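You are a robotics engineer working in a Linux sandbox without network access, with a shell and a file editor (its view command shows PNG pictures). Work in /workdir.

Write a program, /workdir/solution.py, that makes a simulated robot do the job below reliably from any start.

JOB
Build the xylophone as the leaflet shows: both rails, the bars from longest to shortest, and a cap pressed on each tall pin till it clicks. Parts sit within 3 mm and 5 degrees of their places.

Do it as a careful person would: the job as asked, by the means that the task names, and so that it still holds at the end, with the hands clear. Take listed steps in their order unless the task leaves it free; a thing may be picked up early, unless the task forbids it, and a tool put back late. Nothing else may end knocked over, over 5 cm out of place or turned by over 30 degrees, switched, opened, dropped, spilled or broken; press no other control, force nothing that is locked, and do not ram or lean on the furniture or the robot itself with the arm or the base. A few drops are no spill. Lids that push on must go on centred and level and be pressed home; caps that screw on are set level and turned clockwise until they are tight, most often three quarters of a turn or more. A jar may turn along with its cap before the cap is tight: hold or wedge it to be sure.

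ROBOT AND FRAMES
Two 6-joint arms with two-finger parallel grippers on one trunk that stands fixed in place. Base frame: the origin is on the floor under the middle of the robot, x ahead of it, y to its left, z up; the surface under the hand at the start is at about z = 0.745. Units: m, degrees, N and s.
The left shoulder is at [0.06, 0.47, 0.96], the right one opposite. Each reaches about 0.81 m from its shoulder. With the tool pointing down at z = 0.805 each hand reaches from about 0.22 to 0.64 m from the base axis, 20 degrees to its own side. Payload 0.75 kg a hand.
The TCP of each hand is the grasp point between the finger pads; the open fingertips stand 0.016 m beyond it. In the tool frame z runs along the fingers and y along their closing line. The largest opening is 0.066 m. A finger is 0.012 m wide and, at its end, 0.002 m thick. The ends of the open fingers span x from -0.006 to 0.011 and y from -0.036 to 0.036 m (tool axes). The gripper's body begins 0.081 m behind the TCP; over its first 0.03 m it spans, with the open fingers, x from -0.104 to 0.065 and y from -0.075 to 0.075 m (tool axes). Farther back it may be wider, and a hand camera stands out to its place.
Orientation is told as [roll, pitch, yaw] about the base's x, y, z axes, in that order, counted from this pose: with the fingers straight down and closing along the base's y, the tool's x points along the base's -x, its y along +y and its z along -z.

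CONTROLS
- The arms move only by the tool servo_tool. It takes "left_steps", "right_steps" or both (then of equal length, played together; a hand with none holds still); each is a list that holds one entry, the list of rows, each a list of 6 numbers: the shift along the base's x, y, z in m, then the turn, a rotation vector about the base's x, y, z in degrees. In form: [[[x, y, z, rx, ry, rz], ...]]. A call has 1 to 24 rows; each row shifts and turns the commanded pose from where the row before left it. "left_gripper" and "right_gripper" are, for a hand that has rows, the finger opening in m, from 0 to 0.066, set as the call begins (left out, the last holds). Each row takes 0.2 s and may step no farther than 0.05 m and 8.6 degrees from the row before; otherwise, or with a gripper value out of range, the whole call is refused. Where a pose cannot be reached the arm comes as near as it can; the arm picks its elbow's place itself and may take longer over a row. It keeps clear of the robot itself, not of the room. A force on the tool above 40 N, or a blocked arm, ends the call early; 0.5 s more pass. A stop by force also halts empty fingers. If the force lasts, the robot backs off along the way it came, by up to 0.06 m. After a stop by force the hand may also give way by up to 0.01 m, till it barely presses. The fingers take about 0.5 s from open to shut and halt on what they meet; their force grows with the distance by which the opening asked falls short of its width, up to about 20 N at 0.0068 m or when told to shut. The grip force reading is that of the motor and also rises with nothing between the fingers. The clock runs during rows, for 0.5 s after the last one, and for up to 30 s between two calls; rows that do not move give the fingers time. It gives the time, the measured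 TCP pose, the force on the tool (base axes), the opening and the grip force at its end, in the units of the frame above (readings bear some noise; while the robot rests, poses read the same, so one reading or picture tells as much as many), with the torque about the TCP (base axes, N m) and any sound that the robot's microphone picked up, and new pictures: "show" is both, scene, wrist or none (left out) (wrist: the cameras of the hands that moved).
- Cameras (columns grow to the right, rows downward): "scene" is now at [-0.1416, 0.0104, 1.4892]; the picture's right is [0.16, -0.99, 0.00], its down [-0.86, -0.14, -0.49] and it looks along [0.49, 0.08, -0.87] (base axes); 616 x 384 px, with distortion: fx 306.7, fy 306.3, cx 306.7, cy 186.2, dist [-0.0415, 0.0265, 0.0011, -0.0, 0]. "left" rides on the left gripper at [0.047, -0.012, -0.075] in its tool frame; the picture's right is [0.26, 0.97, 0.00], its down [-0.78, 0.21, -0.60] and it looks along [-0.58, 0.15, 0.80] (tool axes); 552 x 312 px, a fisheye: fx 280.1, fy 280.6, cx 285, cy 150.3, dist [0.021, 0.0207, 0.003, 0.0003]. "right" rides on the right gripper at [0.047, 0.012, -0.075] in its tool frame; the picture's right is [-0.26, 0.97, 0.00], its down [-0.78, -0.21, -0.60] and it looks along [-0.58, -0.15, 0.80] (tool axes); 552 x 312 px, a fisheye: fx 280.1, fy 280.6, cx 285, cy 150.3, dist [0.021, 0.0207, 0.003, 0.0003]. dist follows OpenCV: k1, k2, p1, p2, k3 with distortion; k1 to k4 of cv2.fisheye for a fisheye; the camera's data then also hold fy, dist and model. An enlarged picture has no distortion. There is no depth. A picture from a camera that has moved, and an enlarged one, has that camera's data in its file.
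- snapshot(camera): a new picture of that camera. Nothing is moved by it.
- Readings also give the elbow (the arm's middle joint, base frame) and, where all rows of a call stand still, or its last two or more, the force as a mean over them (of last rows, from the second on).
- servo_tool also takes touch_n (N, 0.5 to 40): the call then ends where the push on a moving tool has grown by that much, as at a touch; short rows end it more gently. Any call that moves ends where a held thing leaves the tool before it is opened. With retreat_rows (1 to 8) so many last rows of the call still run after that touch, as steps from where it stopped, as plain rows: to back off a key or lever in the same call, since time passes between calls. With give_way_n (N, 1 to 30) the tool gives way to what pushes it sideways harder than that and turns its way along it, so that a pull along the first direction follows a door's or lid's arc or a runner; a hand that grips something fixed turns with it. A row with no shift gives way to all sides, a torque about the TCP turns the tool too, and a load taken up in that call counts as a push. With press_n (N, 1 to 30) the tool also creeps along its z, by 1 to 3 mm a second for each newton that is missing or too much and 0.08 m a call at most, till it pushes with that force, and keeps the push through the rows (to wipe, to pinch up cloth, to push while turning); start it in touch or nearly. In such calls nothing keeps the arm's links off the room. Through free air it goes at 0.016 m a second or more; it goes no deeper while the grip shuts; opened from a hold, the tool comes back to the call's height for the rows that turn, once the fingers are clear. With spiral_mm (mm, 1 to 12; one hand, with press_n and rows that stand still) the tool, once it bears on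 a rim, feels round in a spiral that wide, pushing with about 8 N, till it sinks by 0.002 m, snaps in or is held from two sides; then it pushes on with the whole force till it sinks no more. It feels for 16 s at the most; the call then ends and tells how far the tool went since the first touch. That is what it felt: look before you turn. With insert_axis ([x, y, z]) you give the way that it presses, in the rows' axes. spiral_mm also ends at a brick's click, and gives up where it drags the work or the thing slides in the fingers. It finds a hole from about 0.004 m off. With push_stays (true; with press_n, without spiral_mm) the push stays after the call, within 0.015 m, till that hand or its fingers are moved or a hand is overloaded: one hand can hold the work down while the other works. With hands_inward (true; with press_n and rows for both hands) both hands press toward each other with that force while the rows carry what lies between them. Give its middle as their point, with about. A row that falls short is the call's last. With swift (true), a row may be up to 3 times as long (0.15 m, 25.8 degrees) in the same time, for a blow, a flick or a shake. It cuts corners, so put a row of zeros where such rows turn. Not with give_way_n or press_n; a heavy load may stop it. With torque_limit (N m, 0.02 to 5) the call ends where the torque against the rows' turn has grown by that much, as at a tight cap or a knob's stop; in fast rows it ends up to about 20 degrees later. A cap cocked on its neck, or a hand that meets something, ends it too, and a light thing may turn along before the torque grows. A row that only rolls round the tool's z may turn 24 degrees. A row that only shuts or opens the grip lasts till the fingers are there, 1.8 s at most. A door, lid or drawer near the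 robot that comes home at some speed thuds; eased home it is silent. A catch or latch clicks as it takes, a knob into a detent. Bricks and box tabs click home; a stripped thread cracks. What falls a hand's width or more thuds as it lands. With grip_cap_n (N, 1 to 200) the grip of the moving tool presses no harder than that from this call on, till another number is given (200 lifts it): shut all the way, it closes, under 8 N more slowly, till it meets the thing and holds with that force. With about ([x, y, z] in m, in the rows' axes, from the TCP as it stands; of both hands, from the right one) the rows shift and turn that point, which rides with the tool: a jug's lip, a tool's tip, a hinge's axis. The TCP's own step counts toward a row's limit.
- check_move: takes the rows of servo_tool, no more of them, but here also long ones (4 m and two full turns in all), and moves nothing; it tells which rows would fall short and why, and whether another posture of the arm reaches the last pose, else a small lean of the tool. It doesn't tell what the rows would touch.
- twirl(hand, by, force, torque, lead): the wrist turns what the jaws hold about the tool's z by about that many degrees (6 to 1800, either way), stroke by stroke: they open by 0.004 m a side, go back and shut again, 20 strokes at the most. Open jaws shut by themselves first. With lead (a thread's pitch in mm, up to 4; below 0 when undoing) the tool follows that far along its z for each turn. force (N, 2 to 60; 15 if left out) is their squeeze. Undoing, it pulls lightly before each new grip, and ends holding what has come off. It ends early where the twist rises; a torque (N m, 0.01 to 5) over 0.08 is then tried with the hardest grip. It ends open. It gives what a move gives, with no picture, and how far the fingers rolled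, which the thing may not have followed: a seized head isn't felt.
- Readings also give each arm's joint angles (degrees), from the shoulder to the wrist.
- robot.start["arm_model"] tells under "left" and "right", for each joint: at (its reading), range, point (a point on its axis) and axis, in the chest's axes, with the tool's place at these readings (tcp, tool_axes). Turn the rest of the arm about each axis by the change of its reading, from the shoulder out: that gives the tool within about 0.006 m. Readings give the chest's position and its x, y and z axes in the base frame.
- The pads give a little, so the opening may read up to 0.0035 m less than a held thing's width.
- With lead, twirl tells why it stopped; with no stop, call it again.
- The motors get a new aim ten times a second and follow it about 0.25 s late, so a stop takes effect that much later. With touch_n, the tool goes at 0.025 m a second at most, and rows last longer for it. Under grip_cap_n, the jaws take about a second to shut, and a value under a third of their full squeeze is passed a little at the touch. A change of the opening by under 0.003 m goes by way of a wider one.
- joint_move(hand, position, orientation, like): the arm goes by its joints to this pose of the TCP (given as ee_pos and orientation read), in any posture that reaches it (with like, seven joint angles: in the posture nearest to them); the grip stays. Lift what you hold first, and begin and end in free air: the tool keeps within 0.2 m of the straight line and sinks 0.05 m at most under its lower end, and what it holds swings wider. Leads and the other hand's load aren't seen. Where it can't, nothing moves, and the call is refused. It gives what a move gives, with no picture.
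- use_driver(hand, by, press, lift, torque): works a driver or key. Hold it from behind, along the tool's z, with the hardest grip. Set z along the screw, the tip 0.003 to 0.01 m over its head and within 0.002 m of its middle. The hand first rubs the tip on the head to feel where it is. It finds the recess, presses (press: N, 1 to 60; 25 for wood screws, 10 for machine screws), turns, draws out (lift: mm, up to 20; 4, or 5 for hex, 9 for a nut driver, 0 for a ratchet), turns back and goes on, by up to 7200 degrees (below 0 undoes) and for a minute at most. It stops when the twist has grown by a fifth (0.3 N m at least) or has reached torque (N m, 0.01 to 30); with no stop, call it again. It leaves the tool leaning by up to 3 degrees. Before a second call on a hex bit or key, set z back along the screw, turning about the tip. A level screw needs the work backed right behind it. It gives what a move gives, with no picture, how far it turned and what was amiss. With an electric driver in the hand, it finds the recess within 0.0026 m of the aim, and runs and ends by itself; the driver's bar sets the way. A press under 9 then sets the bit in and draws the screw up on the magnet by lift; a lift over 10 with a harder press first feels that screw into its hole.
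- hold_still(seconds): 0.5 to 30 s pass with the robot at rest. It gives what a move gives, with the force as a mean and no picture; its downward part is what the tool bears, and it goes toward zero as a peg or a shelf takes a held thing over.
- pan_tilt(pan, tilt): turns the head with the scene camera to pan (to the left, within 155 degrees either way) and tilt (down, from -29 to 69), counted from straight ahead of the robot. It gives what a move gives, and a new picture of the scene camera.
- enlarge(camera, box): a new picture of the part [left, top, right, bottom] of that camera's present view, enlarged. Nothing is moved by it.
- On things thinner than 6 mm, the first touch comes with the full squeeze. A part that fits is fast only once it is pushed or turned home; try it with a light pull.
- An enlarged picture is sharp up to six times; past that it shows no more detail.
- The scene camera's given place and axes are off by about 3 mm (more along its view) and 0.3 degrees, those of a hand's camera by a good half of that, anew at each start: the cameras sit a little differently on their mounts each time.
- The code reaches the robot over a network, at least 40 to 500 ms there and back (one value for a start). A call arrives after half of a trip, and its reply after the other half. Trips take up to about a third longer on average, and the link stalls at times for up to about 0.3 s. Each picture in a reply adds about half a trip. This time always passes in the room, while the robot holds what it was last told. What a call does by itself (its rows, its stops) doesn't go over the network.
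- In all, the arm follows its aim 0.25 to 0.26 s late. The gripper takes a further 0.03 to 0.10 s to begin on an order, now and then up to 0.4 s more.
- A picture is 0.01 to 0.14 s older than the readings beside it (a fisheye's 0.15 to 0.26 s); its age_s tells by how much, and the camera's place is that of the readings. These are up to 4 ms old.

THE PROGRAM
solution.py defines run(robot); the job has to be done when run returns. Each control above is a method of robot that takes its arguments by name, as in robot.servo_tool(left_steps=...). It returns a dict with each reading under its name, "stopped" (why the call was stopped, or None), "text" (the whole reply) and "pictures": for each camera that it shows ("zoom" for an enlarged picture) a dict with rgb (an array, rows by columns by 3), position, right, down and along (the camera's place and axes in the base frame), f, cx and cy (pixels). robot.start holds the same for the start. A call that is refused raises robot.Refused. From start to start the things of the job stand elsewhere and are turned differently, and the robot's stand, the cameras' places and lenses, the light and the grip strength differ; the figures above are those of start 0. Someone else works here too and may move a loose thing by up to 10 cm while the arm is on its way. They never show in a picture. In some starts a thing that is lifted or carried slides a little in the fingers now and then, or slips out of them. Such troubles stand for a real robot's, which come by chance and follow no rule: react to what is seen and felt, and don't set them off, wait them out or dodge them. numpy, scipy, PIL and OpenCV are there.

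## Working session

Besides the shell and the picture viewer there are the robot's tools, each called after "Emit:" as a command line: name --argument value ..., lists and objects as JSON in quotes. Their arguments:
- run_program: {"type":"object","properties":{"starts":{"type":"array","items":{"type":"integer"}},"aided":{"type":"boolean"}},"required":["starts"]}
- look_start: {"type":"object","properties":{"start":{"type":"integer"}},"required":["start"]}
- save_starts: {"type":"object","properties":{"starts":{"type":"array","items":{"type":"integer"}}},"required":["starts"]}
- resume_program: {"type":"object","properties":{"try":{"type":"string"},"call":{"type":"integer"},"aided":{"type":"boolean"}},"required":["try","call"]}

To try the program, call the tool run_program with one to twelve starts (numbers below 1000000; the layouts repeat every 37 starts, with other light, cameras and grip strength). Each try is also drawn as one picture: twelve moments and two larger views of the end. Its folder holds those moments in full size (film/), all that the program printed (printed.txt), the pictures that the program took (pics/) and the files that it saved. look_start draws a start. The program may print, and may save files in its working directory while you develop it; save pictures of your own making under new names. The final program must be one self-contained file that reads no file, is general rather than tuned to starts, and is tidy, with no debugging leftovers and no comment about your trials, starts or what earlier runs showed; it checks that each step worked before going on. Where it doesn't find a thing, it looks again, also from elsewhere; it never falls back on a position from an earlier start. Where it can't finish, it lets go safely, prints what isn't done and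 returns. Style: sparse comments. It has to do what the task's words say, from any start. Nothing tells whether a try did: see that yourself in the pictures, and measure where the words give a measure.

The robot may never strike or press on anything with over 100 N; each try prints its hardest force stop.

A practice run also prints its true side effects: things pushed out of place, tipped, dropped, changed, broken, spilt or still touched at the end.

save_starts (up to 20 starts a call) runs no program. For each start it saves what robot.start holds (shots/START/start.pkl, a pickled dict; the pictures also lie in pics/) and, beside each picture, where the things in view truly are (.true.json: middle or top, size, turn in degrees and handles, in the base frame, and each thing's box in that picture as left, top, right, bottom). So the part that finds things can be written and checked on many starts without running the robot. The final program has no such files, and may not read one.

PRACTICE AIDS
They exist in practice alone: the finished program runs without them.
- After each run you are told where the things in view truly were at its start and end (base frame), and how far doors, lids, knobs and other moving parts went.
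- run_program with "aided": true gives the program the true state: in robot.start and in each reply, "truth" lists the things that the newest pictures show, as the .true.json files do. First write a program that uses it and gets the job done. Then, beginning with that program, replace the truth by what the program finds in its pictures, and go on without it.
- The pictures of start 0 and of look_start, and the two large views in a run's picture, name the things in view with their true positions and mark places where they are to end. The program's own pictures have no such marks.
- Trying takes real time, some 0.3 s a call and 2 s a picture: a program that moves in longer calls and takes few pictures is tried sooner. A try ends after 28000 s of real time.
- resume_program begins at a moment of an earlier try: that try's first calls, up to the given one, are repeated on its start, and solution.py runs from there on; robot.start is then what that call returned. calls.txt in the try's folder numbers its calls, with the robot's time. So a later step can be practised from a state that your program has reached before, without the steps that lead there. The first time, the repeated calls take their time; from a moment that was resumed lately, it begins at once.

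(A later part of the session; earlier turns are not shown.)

```bash
cd /workdir; cat src/d_arm.py src/e_world.py
```

```text
# ---------------------------------------------------------------- the arms

BEND = np.arctan2(0.06, 0.3)
UPPER, FORE, HAND = np.hypot(0.06, 0.3), 0.3, 0.1997
LOW = np.array([-100, -60, 17, -160, 12, -174.5]) * DEG
HIGH = np.array([100, 70.3, 160, 160, 124, 174.5]) * DEG
SPARE = np.array([2, 0.8, 4, 3, 4, 2]) * DEG
BAND = np.array([0.25, 0.68, 0.38, 0.12, 0.15, 0.32]) * DEG
STIFF = np.array([100, 265, 227, 35, 40, 15.0])
PAD = np.array([3.7, 0, 11]) * MM
LENSES = {"wide": [30, 0, 522, 250], "middle": [90, 20, 462, 200], "close": [170, 50, 382, 170]}


def chain(q):
    """Joint axes, points on them and the tool pose, all from the shoulder."""
    A = rot(EZ * q[0]) @ rot(EY * (q[1] + BEND))
    B = A @ rot(EY * (q[2] - BEND))
    C = B @ rot(EZ * q[3])
    R = C @ rot(EY * q[4]) @ rot(EZ * q[5])
    elbow = UPPER * A[:, 2]
    wrist = elbow + FORE * B[:, 2]
    return (np.array([EZ, A[:, 1], A[:, 1], B[:, 2], C[:, 1], R[:, 2]]),
            np.array([0 * EZ, 0 * EZ, elbow, wrist, wrist, wrist]), pose(wrist + HAND * R[:, 2], R))


def forward(q):
    return chain(q)[2]


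def inverse(T):
    """Joint angles for a tool pose from the shoulder, or for a stack of them."""
    w = T[..., :3, 3] - HAND * T[..., :3, 2]
    x, y, z = np.moveaxis(w, -1, 0)
    e = np.arccos(np.clip(((w * w).sum(-1) - UPPER ** 2 - FORE ** 2) / (2 * UPPER * FORE), -1, 1))
    bearing = np.arctan2(y, x)
    slope = np.arctan2(np.hypot(x, y), z) - np.arctan2(FORE * np.sin(e), UPPER + FORE * np.cos(e))
    c, s, cb, sb = np.cos(slope + e), np.sin(slope + e), np.cos(bearing), np.sin(bearing)
    M = np.stack([cb * c, sb * c, -s, -sb, cb, 0 * c, cb * s, sb * s, c], -1).reshape(w.shape + (3,)) @ T[..., :3, :3]
    return np.stack([bearing, slope - BEND, e + BEND, np.arctan2(M[..., 1, 2], M[..., 0, 2]),
                     np.arccos(np.clip(M[..., 2, 2], -1, 1)), np.arctan2(M[..., 2, 1], -M[..., 2, 0])], -1)


def lead_pose(q, lead):
    """The pose to command so that the soft joints come to rest at q."""
    axes, points, T = chain(q)
    upper, fore = points[2] / UPPER, axes[3]
    links = [0 * EZ, 0.9 * upper + 0.5 * fore + 0.1 * axes[5], 0.65 * fore + 0.2 * axes[5],
             0.7 * axes[5], 0.3 * axes[5], 0 * EZ]
    return forward(q + lead + (axes * np.cross(links, EZ)).sum(1) * DEG)


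def finger_shapes(gap):
    blade = [(x, y, 15.8) for x in (-1.2, 8.5) for y in (-0.1, 2)]
    blade += [(21.7, 5.1, -45.4), (21.7, 26.3, -45.4), (-25.8, 6.7, -52.4), (-25.8, 22, -52.4)]
    knuckle = [(17.7 + 10.4 * np.cos(a), y, -50.8 + 10.4 * np.sin(a)) for a in np.arange(16) * np.pi / 8 for y in (5.3, 25)]
    root = [(x, y, z) for x, z in ((25, -58), (10, -43), (-25, -52), (8, -80), (-25, -80)) for y in (6, 26)]
    return [("black", (np.array(V) * MM + EY * gap / 2) * [1, side, 1]) for V in (blade, knuckle, root) for side in (1, -1)]


def finger_points(gap):
    t = np.array([0, 0.05, 0.1, 0.15, 0.2, 0.27, 0.35, 0.45, 0.6, 0.8, 1])[:, None, None]
    out = []
    for _, V in finger_shapes(gap)[:2]:
        tip, root = V[[2, 3, 0, 1]], V[4:]
        tip, root = (np.vstack([W, (W[:2] + W[2:]) / 2]) for W in (tip, root))
        out.append((tip + t * (root - tip)).reshape(-1, 3))
    return np.vstack(out)


def lattice(*spans):
    axes = [np.linspace(a, b, int((b - a) / 14) + 2) for a, b in spans]
    return np.stack(np.meshgrid(*axes), -1).reshape(-1, 3) * MM


BODY = np.vstack([lattice((-24, 24), (-75, 75), (-95, -81)), lattice((28, 64), (-22, 22), (-92, -74)),
                  lattice((-102, -62), (-22, 22), (-108, -96)), lattice((-110, -100), (-22, 22), (-130, -114)),
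                  lattice((-45, 35), (-40, 40), (-150, -140)), lattice((-35, 35), (-45, 45), (-215, -205))])


class Arm:
    """One arm. Poses are true ones: the readings are corrected by what its camera has seen."""

    def __init__(self, robot, name):
        self.robot, self.name = robot, name
        self.side = 1 if name == "left" else -1
        start = robot.start
        self.shoulder = np.array(start["chest position"]) + start["arm_model"][name]["point"][1]
        self.error = np.zeros(9)
        self.doubt = np.diag(np.r_[[1.3 * DEG] * 6, [4 * MM] * 3] ** 2)
        self.lead = np.zeros(6)
        self.read(start)
        self.eye = inv(self.tool()) @ View(start["pictures"][name]).told
        self.swung = self.clicked = False
        self.refusals = 0
        self.part = self.held = self.width = self.gain = None

    def read(self, reply):
        R = Rotation.from_euler("xyz", reply[self.name + "_orientation"], degrees=True).as_matrix() * [-1, 1, -1]
        self.q = inverse(pose(reply[self.name + "_ee_pos"] - self.shoulder, R))
        self.gap = reply[self.name + "_grip_width"]
        self.force = np.array(reply[self.name + "_wrist_force"])  #DBG

    def tool(self, q=None):
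        return pose(self.shoulder + self.error[6:]) @ forward((self.q if q is None else q) + self.error[:6])

    def joints(self, T):
        return inverse(shifted(T, -self.shoulder - self.error[6:])) - self.error[:6]

    def send(self, rows, **options):
        """Plays rows; False if they ended early or fell short."""
        reply = self.robot.servo_tool(**{self.name + "_steps": [[[float(v) for v in row] for row in rows]]}, **options)
        self.read(reply)
        self.clicked |= any(word in str(reply.get("heard")) for word in ("snap", "click"))
        self.lead = self.lead * 0 if reply["stopped"] else np.clip(self.lead, -BAND, BAND)
        if reply["stopped"] or reply.get("heard") or "out of reach" in reply["text"]: say("   !!", str(reply["stopped"])[18:80], reply.get("heard"), [l[50:150] for l in reply["text"].splitlines() if "out of reach" in l])  #DBG
        if self.part and self.gap < self.width - max(0.0035, 0.3 * self.width):
            self.part.T = self.part = None
            raise Trouble("the part slipped out of the fingers")
        return not reply["stopped"] and "out of reach" not in reply["text"]

    def drive(self, waypoints, gap=None, loaded=False, load=0.0):
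        """Plays joint waypoints, each joint led by its friction and by load. Loaded: something may hold the hand back."""
        waypoints = [np.clip(q, LOW, HIGH) for q in waypoints]
        options = {} if gap is None else {self.name + "_gripper": float(gap)}
        while waypoints:
            start, turn, lead, rows = self.q, self.q, self.lead, []
            last = lead_pose(start, lead)
            while waypoints and len(rows) < 20:
                q = waypoints.pop(0)
                going = np.abs(q - turn) > 0.025 * DEG
                lead = np.where(going, BAND * np.sign(q - turn), np.clip(lead, -BAND, BAND))
                turn = np.where(going, q, turn)
                T = lead_pose(q, lead + load)
                row = np.r_[T[:3, 3] - last[:3, 3], rotvec(T[:3, :3] @ last[:3, :3].T) / DEG]
                n = int(max(np.linalg.norm(row[:3]) / 0.049, np.linalg.norm(row[3:]) / 8.5)) + 1
                rows, last = rows + [row / n] * n, T
            self.swung = np.abs(rows[-1] / [MM, MM, MM, 0.3, 0.3, 0.3]).max() > 8
            if not self.send(rows[:24], **options) or len(rows) > 24:
                return False
            lag = lead + load + q - self.q
            went = (np.abs(self.q - start) > 0.2 * DEG) & (np.abs(q - start) > 0.2 * DEG)
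            self.lead = lag if loaded else np.clip(np.where(went, lead, lag), -BAND, BAND)
            trace("drive", self, lag, loaded)  #DBG
        return True

    def line(self, T, step=0.015, **options):
        here = self.tool()
        w = rotvec(T[:3, :3] @ here[:3, :3].T)
        n = int(max(np.linalg.norm(T[:3, 3] - here[:3, 3]) / step, np.linalg.norm(w) / (4 * DEG))) + 1
        path = [pose(here[:3, 3] + t * (T[:3, 3] - here[:3, 3]), rot(t * w) @ here[:3, :3]) for t in np.arange(1, n + 1) / n]
        return self.drive([self.joints(P) for P in path], **options)

    def bearing(self, force):
        """The lead of the joints that makes the fingertips push down with that force."""
        axes, points, T = chain(self.q)
        return np.cross(axes, apply(T, PAD) - points) @ (-force * EZ) / STIFF

    def feel(self, reach):
        """Presses down lightly and feels round for a hole, up to reach (mm)."""
        self.send([np.zeros(6)] * 2, press_n=6, spiral_mm=reach, insert_axis=[0, 0, -1])
        trace("feel", self, self.lead, True)  #DBG

    def miss(self, T, marks):
        """How far the marks (points in the tool's axes) are from where they would be at T."""
        return np.linalg.norm((apply(self.tool(), marks) - apply(T, marks)) * [1, 1, 0.5], axis=-1).max()

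    def settle(self, T, marks=PAD, within=0.6 * MM, tries=5):
        for _ in range(tries):
            if self.miss(T, marks) < within:
                break
            self.line(T)
        return self.miss(T, marks)

    def grip(self, gap):
        self.drive([self.q] * 3, gap=gap)

    def picture(self, lens):
        if self.swung:
            self.drive([self.q])
        view = View(self.robot.enlarge(camera=self.name, box=LENSES[lens])["pictures"]["zoom"])
        view.q, view.T = self.q, self.tool() @ self.eye
        for _, V in finger_shapes(self.gap):
            view.paint(view.hidden, apply(inv(self.eye), V))
        view.hidden = cv2.dilate(view.hidden, np.ones((7, 7), np.uint8))
        self.gain = view.balance(self.gain)
        return view

    def find_fingers(self, view):
        """Corrects the camera's place on the hand from the fingers' outline."""
        hidden, view.hidden = view.hidden, np.zeros_like(view.hidden)
        shapes = finger_shapes(self.gap)
        fit = fit_pose(view, inv(self.eye), shapes[:2], [3 * MM] * 3 + [0.1 * DEG] * 3, (16, 10, 6, 4, 3, 2),
                       cover=[apply(inv(self.eye), V) for _, V in shapes[2:4]])
        view.hidden = hidden
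        if fit.good(0.45):
            self.eye = inv(fit.C)
        return fit

    def learn(self, view, fit, T, sigma):
        """Updates the joints' errors from a thing that is known to lie at T within sigma."""
        axes, points, _ = chain(view.q + self.error[:6])
        seen = view.T @ fit.C
        levers = seen[:3, 3] - self.shoulder - points
        J = np.block([[np.cross(axes, levers).T, np.eye(3)], [axes.T, np.zeros((3, 3))]])
        J = np.kron(np.eye(2), seen[:3, :3].T) @ J
        noise = np.linalg.inv(fit.info + np.eye(6)) + np.diag(np.square(sigma) + np.r_[[0.7 * MM] * 3, [0.25 * DEG] * 3] ** 2)
        miss = offset(seen, T)
        S = np.linalg.inv(J @ self.doubt @ J.T + noise)
        if miss @ S @ miss > 35:
            return False
        gain = self.doubt @ J.T @ S
        self.error = self.error + gain @ miss
        self.doubt = self.doubt - gain @ J @ self.doubt + np.diag(np.r_[[0.03 * DEG] * 6, [0.2 * MM] * 3] ** 2)
        view.T = self.tool(view.q) @ self.eye
        return True


# ---------------------------------------------------------------- the table and what is on it

CELL, CORNER, CELLS = 2 * MM, np.array([-0.1, -0.9]), (550, 900)
DOWN = np.diag([-1.0, 1.0, -1.0])
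HALF_TURN = pose(R=rot(EZ * np.pi))


class Part:
    """A piece of the kit: T is where it lies, on is its pose on the base once it is fitted."""

    def __init__(self, kind, name, shapes, size, T=None):
        self.kind, self.name, self.shapes, self.size = kind, name, shapes, np.array(size)
        self.T, self.on = T, None
        cuts = np.linspace(-0.5, 0.5, int(size[0] / 0.02) + 2) * size[0]
        self.solids = [block((a + b) / 2, 0, 0, size[2], b - a, size[1]) for a, b in zip(cuts, cuts[1:])]
        self.body = block(0, 0, 0, min(size[2], RAIL_H), size[0], size[1], 9)
        if kind in ("base", "cap"):
            self.solids = [V for _, V in shapes]
        self.solids += [V[::4] for colour, V in shapes if colour == "brass"]
        self.points = np.vstack(self.solids)

    def tilt(self):
        return np.arccos(np.clip(self.T[2, 2], -1, 1))

    def middle(self):
        return apply(self.T, EZ * self.size[2] / 2)


def new_cap(T):
    return Part("cap", "a cap", cap_shapes(), (2 * CAP_R, 2 * CAP_R, CAP_H), T)


def cells(P):
    return np.clip(np.round((P[..., :2] - CORNER) / CELL).astype(int), 0, np.array(CELLS) - 1)


def disc(radius):
    k = 2 * int(round(radius / CELL)) + 1
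    return cv2.getStructuringElement(cv2.MORPH_ELLIPSE, (k, k))


def raise_to(z, V):
    at = cells(V)
    low, high = at.min(0), at.max(0) + 1
    patch = z[low[0]:high[0], low[1]:high[1]]
    mask = cv2.fillConvexPoly(np.zeros(patch.shape, np.uint8), cv2.convexHull((at - low)[:, ::-1].astype(np.int32)), 1)
    np.maximum(patch, mask * V[:, 2].max(), out=patch, casting="unsafe")


def bare_floor():
    """Heights of the table and of the robot's own deck and feet."""
    z = np.full(CELLS, TABLE, np.float32)
    raise_to(z, block(0, 0, 0, 0.845, 0.37, 1.7))
    for y in (-0.47, 0.47):
        raise_to(z, ring(0.06, y, 0.93, 0.13))
    return z


class Ground:
    """A map of heights that tells how far points are above everything near them."""

    def __init__(self, floor, parts):
        self.z = floor.copy()
        for part in parts:
            for V in part.solids:
                raise_to(self.z, apply(part.T, V))
        self.grown = {}

    def height(self, P, near):
        k = int(round(near / CELL))
        if k not in self.grown:
            self.grown[k] = cv2.dilate(self.z, disc(near))
        at = cells(P)
        return self.grown[k][at[..., 0], at[..., 1]]

    def room(self, P, near):
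        return (P[..., 2] - self.height(P, near)).min(-1)


def lean_rotation(azimuth, lean):
    """The tool with its camera toward azimuth and its fingers leaning that way."""
    return rot(EZ * (azimuth + np.pi)) @ rot(EY * lean) @ DOWN


def sweep(arm, goal, pull):
    """Poses from the hand's to goal, round the shoulder, turning the way that the wrist allows."""
    ends = []
    for T in (arm.tool(), goal):
        w = T[:3, 3] - HAND * T[:3, 2] - arm.shoulder
        M = T[:3, :3] @ DOWN
        twist = np.arctan2(M[1, 0] - M[0, 1], M[0, 0] + M[1, 1])
        roll = arm.joints(T)[5]
        ends.append(np.r_[np.hypot(w[0], w[1]), heading(w), wrap(twist - heading(w) + roll) - roll, T[2, 3],
                          rotvec(rot(-EZ * twist) @ M)])
    a, b = ends
    d = b - a
    n = int(max(np.hypot(d[0], 0.6 * d[1]) / 0.012, abs(d[3]) / 0.012, (abs(d[1] + d[2]) + np.linalg.norm(d[4:])) / (3 * DEG))) + 1
    out = []
    for t in np.linspace(0, 1, n + 1):
        radius, bearing, spin, z, *tilt = a + t * d
        R = rot(EZ * (bearing + spin)) @ rot(tilt) @ DOWN
        radius -= pull * np.sin(np.pi * t)
        p = arm.shoulder + radius * np.array([np.cos(bearing), np.sin(bearing), 0]) + HAND * R[:, 2]
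        out.append(pose([p[0], p[1], z], R))
    return out


def route(arm, goal, ground):
    """Joint waypoints to goal: up as far as needed, across and down. None if there is no clear way."""
    points = np.vstack([BODY, finger_points(arm.gap)] + ([apply(arm.held, arm.part.points)] if arm.part else []))
    margin = 0.016 if arm.part else 0.022
    best = None
    for pull in (0, 0.04, -0.05, 0.09, -0.1, 0.15):
        across = sweep(arm, goal, pull)
        need = np.array([margin - ground.room(apply(T, points), 0.012) for T in across])
        z = np.array([T[2, 3] for T in across])
        rise = np.maximum(z, np.maximum.accumulate((z + need)[::-1])[::-1]) - z
        fall = np.maximum(z, np.maximum.accumulate(z + need)) - z
        lift = np.maximum(np.minimum(rise, fall), 0)
        lift = np.max([np.maximum(lift[k] - 0.006 * np.abs(np.arange(len(z)) - k).clip(3) + 0.018, 0) * (lift[k] > 0)
                       for k in range(len(z))], 0)
        path = [shifted(across[0], EZ * h) for h in np.arange(0, lift[0], 0.006)]
        path += [shifted(T, EZ * h) for T, h in zip(across, lift)]
        path += [shifted(goal, EZ * h) for h in np.arange(0, lift[-1], 0.006)[::-1]]
        qs = arm.joints(np.array(path))
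        low, high = np.minimum(LOW, qs[[0, -1]].min(0) - DEG), np.maximum(HIGH, qs[[0, -1]].max(0) + DEG / 2)
        cost = lift.max() + 0.2 * abs(pull)
        if np.all((qs > low) & (qs < high)) and np.abs(np.diff(qs, axis=0)).max() < 20 * DEG and (best is None or cost < best[0]):
            best = (cost, qs)
            if cost < 0.07:
                break
    if best is None:
        return None
    qs, pace = best[1], 2.4 if arm.part else 3.0
    last = len(qs) - 1
    marks = np.unique(np.clip(np.r_[np.arange(1, last - 1.5, pace), last - 1.5, last - 0.4, last], 0, last))
    return [qs[int(m)] + (m - int(m)) * (qs[min(int(m) + 1, last)] - qs[int(m)]) for m in marks]
```

```bash
cd /workdir; cat src/f_survey.py src/g_plan.py
```

```text
# ---------------------------------------------------------------- finding the parts

RIM = 3.5 * MM
LEVELS = (MAT + BASE_H + PAD_TOP + BAR_H, MAT + BASE_H, MAT + BAR_H, MAT, TABLE)
CAND = []  #DBG
SHARP = 1400.0
SHEET = np.array([-1200, -350]), (2400, 750)


def stitch(tiles):
    corner, size = SHEET
    sheet = np.zeros((size[1], size[0], 3), np.uint8)
    for tile in tiles:
        k = SHARP / tile["f"]
        M = np.c_[k * np.eye(2), -k * np.array([tile["cx"], tile["cy"]]) - corner]
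        cv2.warpAffine(np.ascontiguousarray(tile["rgb"][..., :3]), M, size, sheet, cv2.INTER_LINEAR, cv2.BORDER_TRANSPARENT)
    return View({**tiles[-1], "rgb": sheet, "f": SHARP, "cx": -corner[0], "cy": -corner[1]})


def panorama(robot, tilt):
    """One sharp picture of the whole table, pieced together from enlarged ones of the head camera."""
    pic = robot.pan_tilt(pan=0, tilt=tilt)["pictures"]["scene"]
    size, tiles = np.array(pic["rgb"].shape[1::-1]), []
    for v in (-160, 205):
        for u in (-885, -295, 295, 885):
            d = np.array([u, v]) / SHARP
            middle = np.array([pic["cx"], pic["cy"]]) + pic["f"] * d * np.polyval([*pic["dist"][1::-1], 1], d @ d)
            box = np.clip(middle + np.array([[-0.5], [0.5]]) * size * pic["f"] / SHARP, 0, size)
            tiles.append(robot.enlarge(camera="scene", box=[int(round(b)) for b in box.ravel()])["pictures"]["zoom"])
    return stitch(tiles)


def opened(mask, radius):
    return cv2.morphologyEx(mask.astype(np.uint8), cv2.MORPH_OPEN, disc(radius))


def blobs(mask, least):
    """The places of the cells of each connected patch larger than least (m2), the largest first."""
    count, labels, stats, _ = cv2.connectedComponentsWithStats(mask.astype(np.uint8))
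    order = sorted(range(1, count), key=lambda k: -stats[k, 4])
    return [np.argwhere(labels == k) * CELL + CORNER for k in order if stats[k, 4] * CELL ** 2 > least]


def rectangle(P):
    """Middle, heading of the long side, length and width of the smallest rectangle round the points."""
    middle, (a, b), angle = cv2.minAreaRect(P.astype(np.float32))
    return np.array(middle), angle * DEG + (np.pi / 2 if a < b else 0), max(a, b), min(a, b)


def strip(P, width):
    """The strip of that width that holds most points: its middle, heading, length and which points."""
    best = (-1,)
    for yaw in np.arange(180) * DEG:
        v = P @ [-np.sin(yaw), np.cos(yaw)]
        k = int(width / MM)
        counts = np.convolve(np.bincount(((v - v.min()) / MM).astype(int)), np.r_[np.ones(k), -np.ones(4)])
        if counts.max() > best[0]:
            best = (counts.max(), yaw, v, v.min() + (counts.argmax() + 1 - k / 2) * MM)
    _, yaw, v, level = best
    held = np.abs(v - level) < width / 2
    along, across = np.array([np.cos(yaw), np.sin(yaw)]), np.array([-np.sin(yaw), np.cos(yaw)])
    u = P[np.abs(v - level) < width / 3] @ along if np.any(np.abs(v - level) < width / 3) else P[held] @ along
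    return along * (u.min() + u.max()) / 2 + across * v[held].mean(), yaw, np.ptp(u), np.abs(v - level) < 0.8 * width


def resting(part, T, ground):
    """T lowered and tipped till the part lies on the ground."""
    corners = apply(T, part.body) - T[:3, 3]
    P = corners[np.argsort(corners[:, 2])[:len(corners) // 2]]
    P = np.vstack([P, (P[:, None] + P[None]).reshape(-1, 3) / 2])
    middle = P.mean(0)
    heights = ground.height(P + T[:3, 3], 0)
    plane = linprog([1, 0, 0], -np.c_[np.ones(len(P)), (P - middle)[:, :2]], -heights, bounds=[(0, 2), (-0.9, 0.9), (-0.9, 0.9)]).x
    R = rot(np.cross(EZ, unit([-plane[1], -plane[2], 1])))
    return pose([*(T[:2, 3] + middle[:2]), plane[0]]) @ pose(-R @ middle, R @ T[:3, :3])


class Search:
    """Looks for parts in one picture, through maps of it as seen from above."""

    def __init__(self, view):
        self.view, self.known = view, []

    def above(self, img, z):
        at = np.moveaxis(np.indices(CELLS), 0, -1) * CELL + CORNER
        uv = self.view.project(np.dstack([at, np.full(CELLS, z)]))
        near = self.view.inside(uv) & (at[..., 0] > 0.2) & (at[..., 0] < 0.8)
        return self.view.sample(img, uv) * near.reshape(CELLS + (1,) * (img.ndim - 2))

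    def free(self, mask, z, kinds=None):
        """The mask from above, without the known things (of those kinds)."""
        taken = self.view.hidden.copy()
        for kind, V in self.known:
            if kinds is None or kind in kinds:
                self.view.paint(taken, V)
        return self.above((mask * (cv2.dilate(taken, np.ones((7, 7))) == 0)).astype(np.float32), z) > 0.5

    def take(self, T, shapes):
        for kind, V in moved(inv(self.view.T) @ T, shapes):
            self.known.append((kind, V))
            if kind == "red":
                self.view.paint(self.view.backdrop, V)

    def lay(self, T, shapes, sigma, reach=(14, 9, 5, 3, 2)):
        fit = fit_pose(self.view, inv(self.view.T) @ T, shapes, sigma, reach)
        fit.T = self.view.T @ fit.C
        return fit

    def lifted(self, xy, z, new_z):
        """The point seen at xy on the level z, if it lies on the level new_z instead."""
        return self.view.on_plane(self.view.project(np.r_[xy, z]), new_z)

    def mat(self):
        """The pose and size of the mat's felt."""
        colours = np.dstack(tints(self.above(self.view.img, MAT)))
        (x0, y0), (x1, y1) = cells(np.array([[0.33, -0.35], [0.6, 0.35]]))
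        inner = colours[x0:x1, y0:y1].reshape(-1, 3)
        usual = np.median(inner[inner[:, 0] <= np.percentile(inner[:, 0], 40)], 0)
        mask = opened(np.linalg.norm((colours - usual) / [0.02, 0.028, 0.9], axis=2) < 1, 4 * MM)
        patches = blobs(mask, 0.02)
        if not patches:
            raise Trouble("the mat is not in sight")
        middle, yaw, length, depth = rectangle(patches[0])
        T, size = flat([*middle, MAT], wrap(2 * yaw - np.pi) / 2), np.array([depth, length])
        C = inv(self.view.T) @ T
        X, _, uv, weight, _ = find_edges(self.view, C, outline(self.view, C, felt_shapes(size)), 9)
        seen, sides = apply(inv(T), self.view.on_plane(uv, MAT)), np.outer([-0.5, 0.5], size)
        for (end, axis), side in np.ndenumerate(sides.copy()):
            on = (weight > 0.3) & (np.abs(X[:, axis] - side) < 0.1 * MM)
            sides[end, axis] = np.median(seen[on, axis]) if on.sum() > 8 else side
        return T @ pose([*sides.mean(0), 0]), sides[1] - sides[0]

    def base(self, mat, size, shapes):
        rg, warm, _ = tints(self.above(self.view.img, MAT + BASE_H))
        on_mat = np.zeros(CELLS, np.float32)
        raise_to(on_mat, apply(mat, block(0, 0, 0, 0, *size - 0.015)))
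        wood = cv2.morphologyEx(((warm > 0.035) * (on_mat > 0)).astype(np.uint8), cv2.MORPH_CLOSE, disc(4 * MM))
        fits = []
        for P in blobs(opened(wood, 0.035), 0.02):
            middle, yaw, _, _ = rectangle(P)
            for turn in (-90, 90, -93, 93, -87, 87):
                T = flat([*middle, MAT], yaw + turn * DEG)
                fits.append(self.lay(T, shapes, [0.02, 0.02, 0.02, 0.1 * DEG, 0.1 * DEG, 0.1], (24, 14, 9, 5, 3, 2)))
        return max(fits, key=Fit.worth, default=None)

    def lying(self, part, middle, z, R, ground):
        """Fits a part that was seen about middle on the level z, turned like R, in each way that it may rest there."""
        half = min(part.size[2], RAIL_H) / 2
        at = lambda floor: pose(self.lifted(middle, z, floor + half) - R[:, 2] * half, R)
        under = apply(at(MAT), part.body)
        floors = np.unique(ground.height(np.vstack([under + d for d in ring(0, 0, 0, 0.008, 4)]), 0).round(3))
        starts = [(at(floor), 0) for floor in floors[:4]]
        if len(floors) > 1:
            across = np.cross(EZ, R[:, 0]) * 0.005
            rests = [shifted(resting(part, shifted(at((floors[0] + floors[-1]) / 2), k * across), ground), -k * across) for k in (-2, -1, 0, 1, 2)]
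            rests += [turned(at(floors[0] + 0.008), roll * DEG * R[:, 0], at(floors[0] + 0.008 + half)[:3, 3]) for roll in (-35, 35)]
            starts += [(T, 1) for T in rests if T[2, :3] @ R[2] < 0.999]
        fits = []
        for T, tipped in starts:
            upright = np.abs(R[2, 1:]) > 0.5
            sigma = np.r_[0.01, np.where(upright, (0.5 + 2 * tipped) * MM, 0.01), (1 + 14 * tipped) * DEG, np.where(upright, 0.1, 0.3 * DEG)]
            for reach in ((14, 9, 5), (7, 4, 3, 2)):
                fit = self.lay(T, part.shapes, sigma, reach)
                level = pose(fit.T[:3, 3], rot(EZ * wrap(heading(fit.T[:3, 0]) - heading(R[:, 0]))) @ R)
                rest = resting(part, level, ground)
                T = turned(fit.T, tipped * (rest[2, 0] - fit.T[2, 0]) * np.cross(R[:, 0], EZ), fit.T[:3, 3])
            fit.doubt = abs(rest[2, 3] - fit.T[2, 3]) / 0.05 + abs(rest[2, 0] - fit.T[2, 0]) / 3
            fits.append(fit)
        return max(fits, key=Fit.worth)

    def dropped(self, T, part, ground):
        """T moved along the line of sight till the part touches the ground."""
        ray = unit(T[:3, 3] - self.view.T[:3, 3])
        steps = np.arange(-0.07, 0.07, MM)[:, None] * ray / -ray[2]
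        room = ground.room(apply(T, part.body) + steps[:, None], 0)
        return shifted(T, steps[np.argmax(room < 0.5 * MM)])

    def tumbled(self, part, middle, z, R, ground):
        """Fits a part that may lean on something, in any attitude near R."""
        half, fits = EZ * min(part.size[2], RAIL_H) / 2, []
        for roll, pitch in product((0, -25, 25, -55, 55, 90) if part.kind == "bar" else (0, -25, 25), (0, -8, 8, -19, 19)):
            T = pose(np.r_[middle, z], rot(np.cross(EZ, R[:, 0]) * pitch * DEG) @ R @ rot(EX * roll * DEG)) @ pose(-half)
            for far in (8 * MM, 4 * MM):
                fit = locate(self.view, self.dropped(T, part, ground), part.shapes, half, np.r_[[6 * MM] * 3, 12 * DEG, 5 * DEG, 5 * DEG], far)
                T = fit.T
            fit.doubt = 0.04 + np.linalg.norm(self.dropped(T, part, ground) - T) / 0.1
            fits.append(fit)
        return max(fits, key=Fit.worth)

    def rails(self, rails, ground):
        rg, warm, lum = tints(self.view.img)
        z = MAT + RAIL_H
        mat = np.median(self.above(lum, MAT)[np.abs(ground.z - MAT) < MM])
        for mask in (rg < -0.11, (warm > 0.27) & (rg < 0.15)):
            P = np.argwhere(self.free(mask, z, ("green", "brass", "dowel", *WOODS))) * CELL + CORNER
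            for _ in range(3):
                if len(P) < 12 or all(rail.T is not None for rail in rails):
                    break
                middle, yaw, _, held = strip(P, 0.016)
                P = P[~held]
                fits = []
                for roll in (0, np.pi / 2, -np.pi / 2):
                    R = rot(EZ * yaw) @ rot(EX * roll)
                    centre = self.lifted(middle, z, MAT + 0.009 + 0.011 * R[2, 2]) - 0.011 * R[:, 2]
                    wood = self.view.sample(lum, self.view.project(centre + np.outer(np.arange(-2, 3) * PITCH, R[:, 0]))[None])
                    rail = rails[int(np.median(wood) < mat)]
                    if rail.T is None:
                        fits.append((self.lying(rail, centre[:2], centre[2], R, ground), rail, centre, R))
                if fits and not any(entry[0].good(0.6, 80) for entry in fits):
                    fits += [(self.tumbled(rail, centre[:2], centre[2], R, ground), rail) for _, rail, centre, R in fits]
                fit, rail = max(fits, key=lambda entry: entry[0].worth(), default=(None, None))[:2]
                if fit and fit.good(0.5, 80):
                    rail.T = fit.T
                    self.take(rail.T, rail.shapes)

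    def bars(self, bars, ground):
        z, found = MAT + BAR_H / 2, []
        for P in blobs(opened(self.free(tints(self.view.img)[0] > 0.18, z, ["red"]), 4 * MM), 0.001):
            while len(P) * CELL ** 2 > 0.001 and bars:
                middle, yaw, length, held = strip(P, 0.032)
                P = P[~held]
                near = [bar for bar in bars if abs(bar.size[0] - length) < 0.035]
                fits = {bar: self.lying(bar, middle, z, rot(EZ * yaw), ground) for bar in near}
                if not any(fit.worth() > 0.62 for fit in fits.values()):
                    fits = {bar: max(fit, self.tumbled(bar, middle, z, rot(EZ * yaw), ground), key=Fit.worth) for bar, fit in fits.items()}
                if any(fit.good(0.45, 30) for fit in fits.values()):
                    found.append(fits)
        worth = np.array([[fits[bar].worth() if bar in fits else 0 for bar in bars] for fits in found]).reshape(len(found), len(bars))
        for row, column in zip(*linear_sum_assignment(-worth)):
            if worth[row, column] > 0:
                bars[column].T = found[row][bars[column]].T
                self.take(bars[column].T, bars[column].shapes)

    def crossing(self, bar, ground):
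        """Finds a bar that lies partly on others, where its outline holds the most red that they do not account for."""
        z, red, options = MAT + BAR_H / 2, tints(self.view.img)[0] > 0.18, []
        bare = cv2.morphologyEx(self.free(red, z, []).astype(np.uint8), cv2.MORPH_CLOSE, disc(6 * MM)) == 0
        gain = (opened(self.free(red, z, ["red"]), 2 * MM) - 1.5 * bare).astype(np.float32)
        for yaw in np.arange(0, 180, 3) * DEG:
            corners = np.round(apply(flat(0, yaw), bar.body)[:, 1::-1] / CELL + 50).astype(np.int32)
            score = cv2.filter2D(gain, -1, cv2.fillConvexPoly(np.zeros((101, 101), np.float32), cv2.convexHull(corners), 1))
            options.append((score.max() * CELL ** 2, yaw, np.unravel_index(score.argmax(), CELLS)))
        area, yaw, at = max(options)
        if area > 0.0003:
            middle = np.array(at) * CELL + CORNER
            fit = max((way(bar, middle, z, rot(EZ * yaw), ground) for way in (self.lying, self.tumbled)), key=Fit.worth)
            say("  crossing", bar.name, area * 1e6, fit.share, fit.count, fit.doubt, fit.kinds)  #DBG
            if fit.good(0.5, 20) and fit.kinds.get("red", 0) > 0.5:
                bar.T = fit.T
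                self.take(bar.T, bar.shapes)

    def caps(self, ground, allowed):
        """The middles of the dark lumps that have a cap's size and outline, the plainest first."""
        z, half = MAT + 0.002, EZ * CAP_H / 2
        rg, _, lum = tints(self.above(self.view.img, z))
        core = cv2.blur(lum, (5, 5))
        steps = np.round(ring(0, 0, 0, 0.015)[:, :2] / CELL).astype(int)
        around = np.sort([np.roll(cv2.blur(lum, (2, 2)), step, (0, 1)) for step in steps], axis=0)[5]
        plain = (np.abs(cv2.blur(rg, (4, 4))) < 0.06) & (cv2.erode(lum, disc(0.02)) > np.log(13))
        score = (around - core) * plain * allowed * self.free(1, z, ("black", "walnut"))
        out = []
        for _ in range(40):
            peak = np.unravel_index(score.argmax(), CELLS)
            if score[peak] < 0.3:
                break
            near = np.linalg.norm(np.moveaxis(np.indices(CELLS), 0, -1) - peak, axis=2) * CELL
< truncated lines 269-371 >
...     self.allowed = np.zeros(CELLS, np.float32)
        raise_to(self.allowed, apply(self.mat, block(0.02, 0, 0, 0, depth + 0.17, length + 0.44)))
        self.allowed = (self.allowed > 0) & (self.bounds < TABLE + 0.035)

    def look(self, view, whole=True):
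        """Finds the parts in a picture. In one of the whole table, what is not where it was is looked for anew."""
        search = Search(view)
        if whole:
            known = self.base.T is not None
            fit = search.lay(self.base.T, self.assembly(), [0.005, 0.005, MM, 0.1 * DEG, 0.1 * DEG, DEG]) if known else None
            if not (fit and fit.good(0.6, 60)):
                fit = search.base(self.mat, self.mat_size, self.assembly())
            if not (fit and fit.good(0.5, 60)):
                raise Trouble("the base is not in sight")
            self.move_base(fit.T)
        search.take(self.base.T, self.assembly())
        for part in self.loose():
            if not whole or (part.kind != "cap" and search.lay(part.T, part.shapes, [2 * MM] * 3 + [DEG] * 3, (5, 3, 2)).good(0.72)):
                search.take(part.T, part.shapes)
            elif part.kind != "cap":
                part.T = None
        search.rails(self.rails, self.supports())
        search.bars([bar for bar in self.bars if bar.T is None], self.supports())
        for bar in self.bars:
            if bar.T is None:
                search.crossing(bar, self.supports())
        self.caps = [cap for cap in self.caps if cap.T is not None and not (whole and cap.on is None)]
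        for middle in search.caps(self.supports(), self.allowed):
            if (whole or len(self.caps) < 9) and all(np.linalg.norm(middle - ghost) > 0.012 for ghost in self.ghosts):
                self.caps.append(new_cap(pose(middle - EZ * CAP_H / 2)))


# ---------------------------------------------------------------- choosing grips

HOVER = 0.035
NEVER = 1e3
# Tool poses in the part's axes before and after the fingers have squared it up, its width, and the room it needs.
GRIP = np.dtype([("open", float, (4, 4)), ("shut", float, (4, 4)), ("width", float), ("span", float), ("cost", float), ("fits", bool)])


class Move:
    """One carry: the arm, its grip on the part, and the part's poses before and after."""

    def __init__(self, arm, part, grip, gap, start, end, cost):
        self.arm, self.part, self.grip, self.gap = arm, part, grip, gap
        self.start, self.end, self.cost = start, end, cost
        self.seat = self.settled = None
        self.skewed = False


def grip_at(point, azimuth, lean, back=0.0):
    R = lean_rotation(azimuth, lean)
    return pose(point - R @ (PAD + EZ * back), R)


def view_cost(lean):
    """Leaning by about 30 degrees puts the hand's camera right over the fingertips."""
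    return np.abs(lean - 30 * DEG) / (12 * DEG) + 2 * (lean < 0)


def grips(part, skewed):
    """The ways to hold a part; skewed ones serve only to fetch it from an awkward place."""
    out = []
    if part.kind == "cap":
        ways = [(lean, 0) for lean in np.r_[-42:45:3, 51:310:3]] + list(product(range(-42, 45, 7), (-2.5, 2.5)))
        for lean, aside in ways:
            G = grip_at(np.array([aside * MM, 0, CAP_H / 2]), 0, lean * DEG, (3.2 if lean < 45 else 2.2) * MM)
            cost = view_cost(lean * DEG) * (lean < 45) + abs(aside)
            out.append((G, G, 2 * CAP_R, 2 * CAP_R + 0.004 * skewed, cost, lean < 45 and not aside))
    elif part.kind == "rail" and part.tilt() > 55 * DEG:
        z = max(part.points[:, 2].max() - 0.009, 0.0275)
        for u, lean in product(PIN_U[3:5], np.r_[50:70:4, -66:-46:4] * DEG):
            G = grip_at(np.array([u, 0, z]), np.pi / 2, lean)
            out.append((G, G, 4.5 * MM, 4.5 * MM, 0, False))
    else:
        rail = part.kind == "rail"
        sides = [(pose(), part.size[1])] if part.tilt() < 60 * DEG else []
        sides += [(pose(EZ * BAR_H / 2, rot(EX * a * DEG)), BAR_H) for a in (-90, 90) if not rail and part.tilt() > 30 * DEG]
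        spots = np.arange(-0.156, 0.16, 0.013) if rail else np.arange(-5, 6) * min(0.069 * part.size[0], part.size[0] / 10 - 0.004)
        spots = np.r_[spots, np.array([-1, 1]) * (part.size[0] / 2 - 0.012 - 0.008 * skewed)]
        leans = [-35, 10, 28, 34, 39] if skewed else [-35, -20, 0, 10, 18, 25, 30, 34, 38, 41]
        skews = product((0, -12, 12, -24, 24, -34, 34), (0, -8, 8)) if skewed else [(0, 0)]
        for (twist, roll), u, lean, extra in product(skews, spots, np.array(leans) * DEG, (0, 2.5 * MM, 4.5 * MM)):
            tip = np.array([u, 0, 2.5 * MM + extra])
            G = grip_at(tip + EZ * 4.8 * MM * (np.cos(lean) + abs(np.sin(lean))), 0, lean)
            fits = not skewed and (not rail or 0.085 < abs(u) < 0.12)
            lever = abs(u) / 0.1 if not rail else max(abs(u) - 0.1, 0) / 0.02
            cost = view_cost(lean) + lever + extra / 0.002 + abs(twist) / 4 + abs(roll) / 3
            aslant = turned(turned(G, EZ * twist * DEG, tip), EX * roll * DEG, tip)
            for side, width in sides:
                span = (width + 0.022 * abs(np.sin(twist * DEG))) / np.cos(twist * DEG)
                out.append((side @ aslant, side @ G, width, span, cost, fits and width > BAR_H))
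    return np.array(out, GRIP)


def gripped(arm):
    """Where the held part is, by the joints' readings."""
    return arm.tool() @ arm.held


def approach(T):
    """The way up from a grip at T that keeps between the fingers."""
    return unit(EZ - T[2, 1] * T[:3, 1])


class Planner:
    """Finds the next carry for a part: to its seat if one grip serves there and here, else to a better spot."""

    def __init__(self, table, arms, part, skewed=False, later=False):
        self.table, self.arms, self.part = table, arms, part
        self.others = table.ground(part)
        self.finished = Ground(self.others.z, table.to_come())
        self.others = self.finished if later else self.others
        self.grips = grips(part, skewed)
        self.turns = np.array([flat([0, 0, 0], a) for a in np.arange(0, 360, 10 if part.kind == "cap" else 180) * DEG])
        self.here = self.picks(part.T, self.grips, Ground(self.others.z, [part]))

    def rate(self, arm, T, grips, state, ground, pin=None):
        """For each grip, with the part at T: the cost, the part's pose among its equal ones, and the opening."""
        equal = T @ self.turns
        poses = equal[:, None] @ grips[state]
        cost = np.zeros(poses.shape[:2])
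        for lift in (HOVER, 0):
            q = arm.joints(shifted(poses, EZ * lift))
            slack = np.minimum(q - LOW, HIGH - q) - SPARE
            cost += (ramp(slack, 7 * DEG, 0) ** 2).sum(-1) * 1.5 + NEVER * (slack.min(-1) < 0)
        if state == "shut":
            cost += 4 * ramp(q[..., 2], 50 * DEG, 28 * DEG) ** 2
        if self.part.kind == "cap":
            cost += NEVER * (np.abs(poses[..., 2, 1]) > 0.1) + (poses[..., 2, 0] < 0) * 0.5
        if pin is not None:
            cost += np.linalg.norm((poses[..., :3, :3] @ PAD + poses[..., :3, 3] - pin)[..., :2], axis=-1) / 0.015
        for M in self.table.mishaps:
            turn = 3 - (poses[..., :3, :3] * M[:3, :3]).sum((-1, -2))
            cost += 2.5 * np.exp(-((poses[..., :2, 3] - M[:2, 3]) ** 2).sum(-1) / 0.04 ** 2 - turn / 0.15)
        good = (cost < NEVER) & (poses[..., 2, 2] < -0.6)
        gaps = np.broadcast_to(grips["span" if state == "open" else "width"], cost.shape) + 0.005
        fingers = finger_points(0)
        apart = np.sign(fingers[:, 1:2].reshape(2, -1).mean(1)).repeat(len(fingers) // 2)[:, None] * EY / 2
        body = ground.room(spread(poses[good], BODY), 0.006)
        bare, tight, roomy, wide = (self.others.room(spread(poses[good], fingers + apart * (gaps[good] + extra)[:, None, None]), near) > 0.5 * MM
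                                    for extra, near in ((0, 0), (0, 0.002), (0, 0.004), (0.007, 0.002)))
        cost[good] += NEVER * ((body < 0.003) | ~bare) + 3 * ramp(body, 0.012, 0.003) + 7 * ~tight + 1.5 * ~roomy + 1.5 * ~wide
        cost[~good] = NEVER
        gaps[good] += 0.007 * wide
        best, each = cost.argmin(0), np.arange(len(grips))
        return cost[best, each], equal[best], gaps[best, each]

    def picks(self, T, grips, ground):
        """For each arm the cheapest grips on the part at T, with their costs, poses and openings."""
        out = {}
        for arm in self.arms:
            cost, starts, gaps = self.rate(arm, T, grips, "open", ground)
            cost = cost + grips["cost"]
            keep = [k for k in np.argsort(cost)[:250] if cost[k] < NEVER]
            if keep:
                out[arm] = grips[keep], cost[keep], starts[keep], gaps[keep]
        return out

    def carry(self, T, picks, fit):
        """The cheapest move that leaves the part at T."""
        moves, pin = [], None
        if fit and self.part.kind == "bar":
            pin = min(apply(T, np.outer([-1, 1], EX) * 0.277 * self.part.size[0]), key=lambda p: apply(inv(self.table.base.T), p)[0])
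        for arm, (grips, cost, starts, gaps) in picks.items():
            there, ends, _ = self.rate(arm, T, grips, "shut", self.others, pin)
            total = cost + there + NEVER * (fit & ~grips["fits"])
            k = total.argmin()
            moves.append(Move(arm, self.part, grips[k], gaps[k], starts[k], ends[k], total[k]))
        return min((move for move in moves if move.cost < NEVER), key=lambda move: move.cost, default=None)

    def to_seat(self, seats, picks):
        moves = []
        for seat in seats:
            move = self.carry(self.table.base.T @ seat, picks, True)
            if move:
                move.seat = inv(self.table.base.T) @ move.end
                moves.append(move)
        return min(moves, key=lambda move: move.cost, default=None)

    def spots(self, R):
        """Free level places for the part turned like R, those in front of the base first."""
        table = self.table
        x, y = np.meshgrid(np.arange(-0.15, 0.151, 0.02), np.arange(-0.36, 0.361, 0.03))
        at = apply(table.mat, np.c_[x.ravel(), y.ravel(), 0 * x.ravel()])
        at = at[np.argsort(np.linalg.norm((at - apply(table.base.T, -0.15 * EX)) * [1, 0.7, 0], axis=1))]
        body = self.part.body @ R.T
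        under = at[:, None] + body - body.mean(0)
        high = self.finished.height(under, 0.024 if self.part.kind == "cap" else 0.012).max(1)
        low = self.others.height(at[:, None] + 0.7 * (body - body.mean(0)), 0).min(1)
        level = (high - low < MM) & (np.abs(low - MAT) < MM)
        return [pose(np.r_[p[:2] - body.mean(0)[:2], z - body[:, 2].min() + MM], R) for p, z in zip(at[level], high[level])]

    def stances(self):
        """Turns in which to let the part go and those that it then falls into, the most wanted first."""
        part = self.part
        if part.kind == "cap":
            wanted = [(0, 0)] if part.tilt() < 45 * DEG else [(20, 0)] if part.tilt() < 135 * DEG else [(110, 90)]
            return [(rot(EZ * yaw) @ rot(EY * a * DEG), rot(EZ * yaw) @ rot(EY * b * DEG))
                    for a, b in wanted for yaw in np.arange(0, 360, 30 if a else 360) * DEG]
        if part.kind == "rail":
            tilts = (-22, 22) if part.tilt() > 55 * DEG else (0,)
        else:
            tilts = (0, -48, 48) if part.tilt() > 30 * DEG else (0,)
        return [(rot(EZ * yaw) @ rot(EX * a * DEG), rot(EZ * yaw)) for a in tilts for yaw in np.arange(0, 180, 15) * DEG]

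    def to_spot(self, seats):
        """A move to a free spot: best one from which the part can be fitted, else one that turns it or brings it in."""
        part, found, middle = self.part, [], apply(self.table.base.T, -0.15 * EX)
        upright = Part(part.kind, part.name, part.shapes, part.size, pose())
        square = grips(upright, False)
        places = [(rank, T, R) for loose, R in self.stances() for rank, T in list(enumerate(self.spots(loose)))[:90:3]]
        for rank, T, R in sorted(places, key=lambda place: place[0]):
            if not self.here or len(found) > 40 or (rank > 8 and any(move.cost < 50 for move in found)):
                break
            move = self.carry(T, self.here, False)
            if not move:
                continue
            centre = apply(T, EZ * part.size[2] / 2)
            move.settled = pose([*centre[:2] - R[:2, 2] * part.size[2] / 2, self.others.height(centre, 0) - (part.body @ R.T)[:, 2].min()], R)
            after = R[2, 2] > 0.9 and self.to_seat(seats, self.picks(move.settled, square, self.others))
            far, was = (np.linalg.norm((p - middle)[:2]) for p in (centre, part.middle()))
            move.cost += (after.cost if after else 100) + 20 * far + 4 * (T[2, 2] < 0.8)
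            if after or far < was - 0.05 or R[2, 2] > part.T[2, 2] + 0.05:
                found.append(move)
        return min(found, key=lambda move: move.cost, default=None)

    def least(self):
        return min((cost[0] for _, cost, _, _ in self.here.values()), default=NEVER)

    def to_ground(self, arm):
        """The move that lays down what the arm holds, as level as it can."""
        G, T = inv(arm.held), gripped(arm)
        picks = {arm: (np.array([(G, G, arm.width, arm.width, 0, False)], GRIP), np.zeros(1), [T], [arm.gap])}
        for R in [loose for loose, _ in self.stances()] + [rot(EZ * yaw * DEG) @ T[:3, :3] for yaw in (0, 45, -45, 90, -90)]:
            for spot in self.spots(R)[:60:4]:
                move = self.carry(spot, picks, False)
                if move:
                    return move
        return None


def plan(table, arms, part, seats, park=False):
    """The next move for a part, to one of the seats unless it is only to be parked."""
    planner = Planner(table, arms, part)
    direct = None if park else planner.to_seat(seats, planner.here)
    if direct and direct.cost < 9:
        return direct
    staged = planner.to_spot(seats)
    if direct and not (staged and staged.cost + 3 < direct.cost):
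        return direct
    if staged and (part.kind != "cap" or planner.least() < 7):
        return staged
    if part.kind == "cap" and part.tilt() > 0.1:
        part.T = pose(part.middle() - EZ * CAP_H / 2)
    elif staged:
        return staged
    move = Planner(table, arms, part, skewed=True).to_spot(seats)
    if move:
        move.skewed = True
    return move


def in_the_way(table, arms, part):
    """Whether a loose part lies on the base, or where the finished kit would bar the way to it."""
    kit, body = Ground(table.floor * 0, [table.base] + table.to_come()), apply(part.T, part.body)
    if kit.height(body, 0.002).any():
        return True
    return kit.height(body, 0.08).any() and Planner(table, arms, part, later=True).least() > max(7, Planner(table, arms, part).least() + 2)


def seat_in_reach(table, arms, part):
    planner = Planner(table, arms, part)
    usual = grips(Part(part.kind, part.name, part.shapes, part.size, pose()), False)
    return bool(planner.picks(table.base.T @ table.seats[part], usual[usual["fits"]], planner.others))
```

```bash
cd /workdir; sed -n 250,378p src/f_survey.py
```

```text
            if fit.good(0.5, 20) and fit.kinds.get("red", 0) > 0.5:
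                bar.T = fit.T
                self.take(bar.T, bar.shapes)

    def caps(self, ground, allowed):
        """The middles of the dark lumps that have a cap's size and outline, the plainest first."""
        z, half = MAT + 0.002, EZ * CAP_H / 2
        rg, _, lum = tints(self.above(self.view.img, z))
        core = cv2.blur(lum, (5, 5))
        steps = np.round(ring(0, 0, 0, 0.015)[:, :2] / CELL).astype(int)
        around = np.sort([np.roll(cv2.blur(lum, (2, 2)), step, (0, 1)) for step in steps], axis=0)[5]
        plain = (np.abs(cv2.blur(rg, (4, 4))) < 0.06) & (cv2.erode(lum, disc(0.02)) > np.log(13))
        score = (around - core) * plain * allowed * self.free(1, z, ("black", "walnut"))
        out = []
        for _ in range(40):
            peak = np.unravel_index(score.argmax(), CELLS)
            if score[peak] < 0.3:
                break
            near = np.linalg.norm(np.moveaxis(np.indices(CELLS), 0, -1) - peak, axis=2) * CELL
            seen = np.argwhere((near < 0.012) & (lum < (core[peak] + around[peak]) / 2)).mean(0) * CELL + CORNER
            under = [ground.height(self.lifted(seen, z, level + CAP_R), 0.004) - level for level in LEVELS]
            level = next(level for level, h in zip(LEVELS, under) if -2 * MM < h < (0.009 if level > MAT else 1))
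            turns = [np.eye(3)] + [rot(EZ * yaw * DEG) @ rot(EY * np.pi / 2) for yaw in range(0, 360, 45)]
            fit = max((locate(self.view, pose(self.lifted(seen, z, level + CAP_R) - R @ half, R), cap_shapes(), half,
                              np.r_[[2 * MM] * 3, [0.1 * DEG] * 3], 2 * MM) for R in turns), key=Fit.worth)
            CAND.append((seen, score[peak], fit.worth(), level))  #DBG
            if fit.worth() > 0.55:
                middle = apply(fit.T, half)
                out.append(self.lifted(middle[:2], middle[2], level + CAP_R))
            score[near < 0.014] = 0
        return out


class Table:
    """What is known of the kit: where its parts lie and which are fitted."""

    def __init__(self):
        self.base = Part("base", "the base", base_shapes(), (0.147, 0.36, BASE_H))
        self.rails = [Part("rail", f"the {wood} rail", rail_shapes(wood), (RAIL_L, RAIL_W, PAD_TOP)) for wood in WOODS]
        self.bars = [Part("bar", f"bar {i + 1}", bar_shapes(i), (BAR_L[i], BAR_W, BAR_H)) for i in range(8)]
        self.seats = dict(zip(self.rails + self.bars, [*map(rail_place, WOODS), *map(bar_place, range(8))]))
        self.caps, self.ghosts, self.mishaps = [], [], []
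        self.floor = bare_floor()
        self.mat = self.mat_size = self.allowed = self.bounds = self.gain = None
        self.head_error = np.zeros(3)

    def parts(self):
        return [part for part in [self.base] + self.rails + self.bars + self.caps if part.T is not None]

    def loose(self):
        return [part for part in self.parts()[1:] if part.on is None]

    def ground(self, *without):
        """What the hands have to keep clear of."""
        return Ground(self.floor if self.bounds is None else self.bounds, [part for part in self.parts() if part not in without])

    def supports(self):
        """What a loose part may lie on."""
        return Ground(self.floor, self.parts())

    def to_come(self):
        """Stand-ins for the rails and bars that are still to be fitted, in their seats."""
        return [Part(part.kind, part.name, part.shapes, part.size, self.base.T @ seat)
                for part, seat in self.seats.items() if part.on is None]

    def free_pins(self):
        taken = [cap.on[:3, 3] for cap in self.caps if cap.on is not None]
        return [T for T in map(cap_place, range(8)) if all(np.linalg.norm(T[:3, 3] - p) > 0.01 for p in taken)]

    def wanted(self):
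        """The parts in sight that may be fitted next."""
        due = [part for part in self.rails + self.bars if part.on is None][:1] or self.loose()
        return [part for part in due if part.T is not None]

    def undone(self):
        caps = len(self.free_pins())
        return [part.name for part in self.rails + self.bars if part.on is None] + [f"{caps} of the caps"] * (caps > 0)

    def seats_for(self, part):
        """A part's seat; for a cap, the free pin at its own end of the row."""
        if part.kind != "cap":
            return [self.seats[part]]
        return [self.free_pins()[0 if part.T[1, 3] > 0 else -1]]

    def move_base(self, T):
        self.base.T = flat([*T[:2, 3], MAT], heading(T[:3, 0]))
        for part in self.rails + self.bars + self.caps:
            if part.on is not None:
                part.T = self.base.T @ part.on

    def assembly(self):
        """The shapes of the base and of what is fitted to it, the lowest first."""
        out = base_shapes([wood for wood, rail in zip(WOODS, self.rails) if rail.on is None])
        for rail in self.rails:
            out += [] if rail.on is None else moved(rail.on, rail.shapes)
        for i, bar in enumerate(self.bars):
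            if bar.on is not None:
                out += [*moved(bar.on, bar.shapes[:1]), ("brass", apply(cap_place(i), pin_tip()))]
        for cap in self.caps:
            out += [] if cap.on is None else moved(cap.on, cap.shapes)
        return out

    def scenery(self, but=None):
        loose = [shape for part in self.loose() if part is not but for shape in moved(part.T, part.shapes)]
        return moved(self.mat, felt_shapes(self.mat_size)) + moved(self.base.T, self.assembly()) + loose

    def first_look(self, view):
        """Finds the mat, and the head camera's error in height from the size of the base."""
        search = Search(view)
        fit = search.base(*search.mat(), self.assembly())
        if not (fit and fit.good(0.5, 60)):
            raise Trouble("the base is not in sight")
        self.head_error = view.T[:3, 2] * (MAT - fit.T[2, 3]) / view.T[2, 2]
        view.T = shifted(view.told, self.head_error)
        self.mat, self.mat_size = search.mat()
        depth, length = self.mat_size + 2 * RIM
        raise_to(self.floor, apply(self.mat, block(0, 0, 0, 0, depth, length)))
        # The leaflet leans back behind the mat.
        self.bounds = self.floor.copy()
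        for h in np.arange(0.01, 0.3, 0.01):
            raise_to(self.bounds, apply(self.mat, block(depth / 2 + 0.24 + h / 2, 0, 0, 0, 0.4, 0.52)) + EZ * (h - MAT + TABLE))
        self.allowed = np.zeros(CELLS, np.float32)
        raise_to(self.allowed, apply(self.mat, block(0.02, 0, 0, 0, depth + 0.17, length + 0.44)))
        self.allowed = (self.allowed > 0) & (self.bounds < TABLE + 0.035)

    def look(self, view, whole=True):
        """Finds the parts in a picture. In one of the whole table, what is not where it was is looked for anew."""
        search = Search(view)
        if whole:
```

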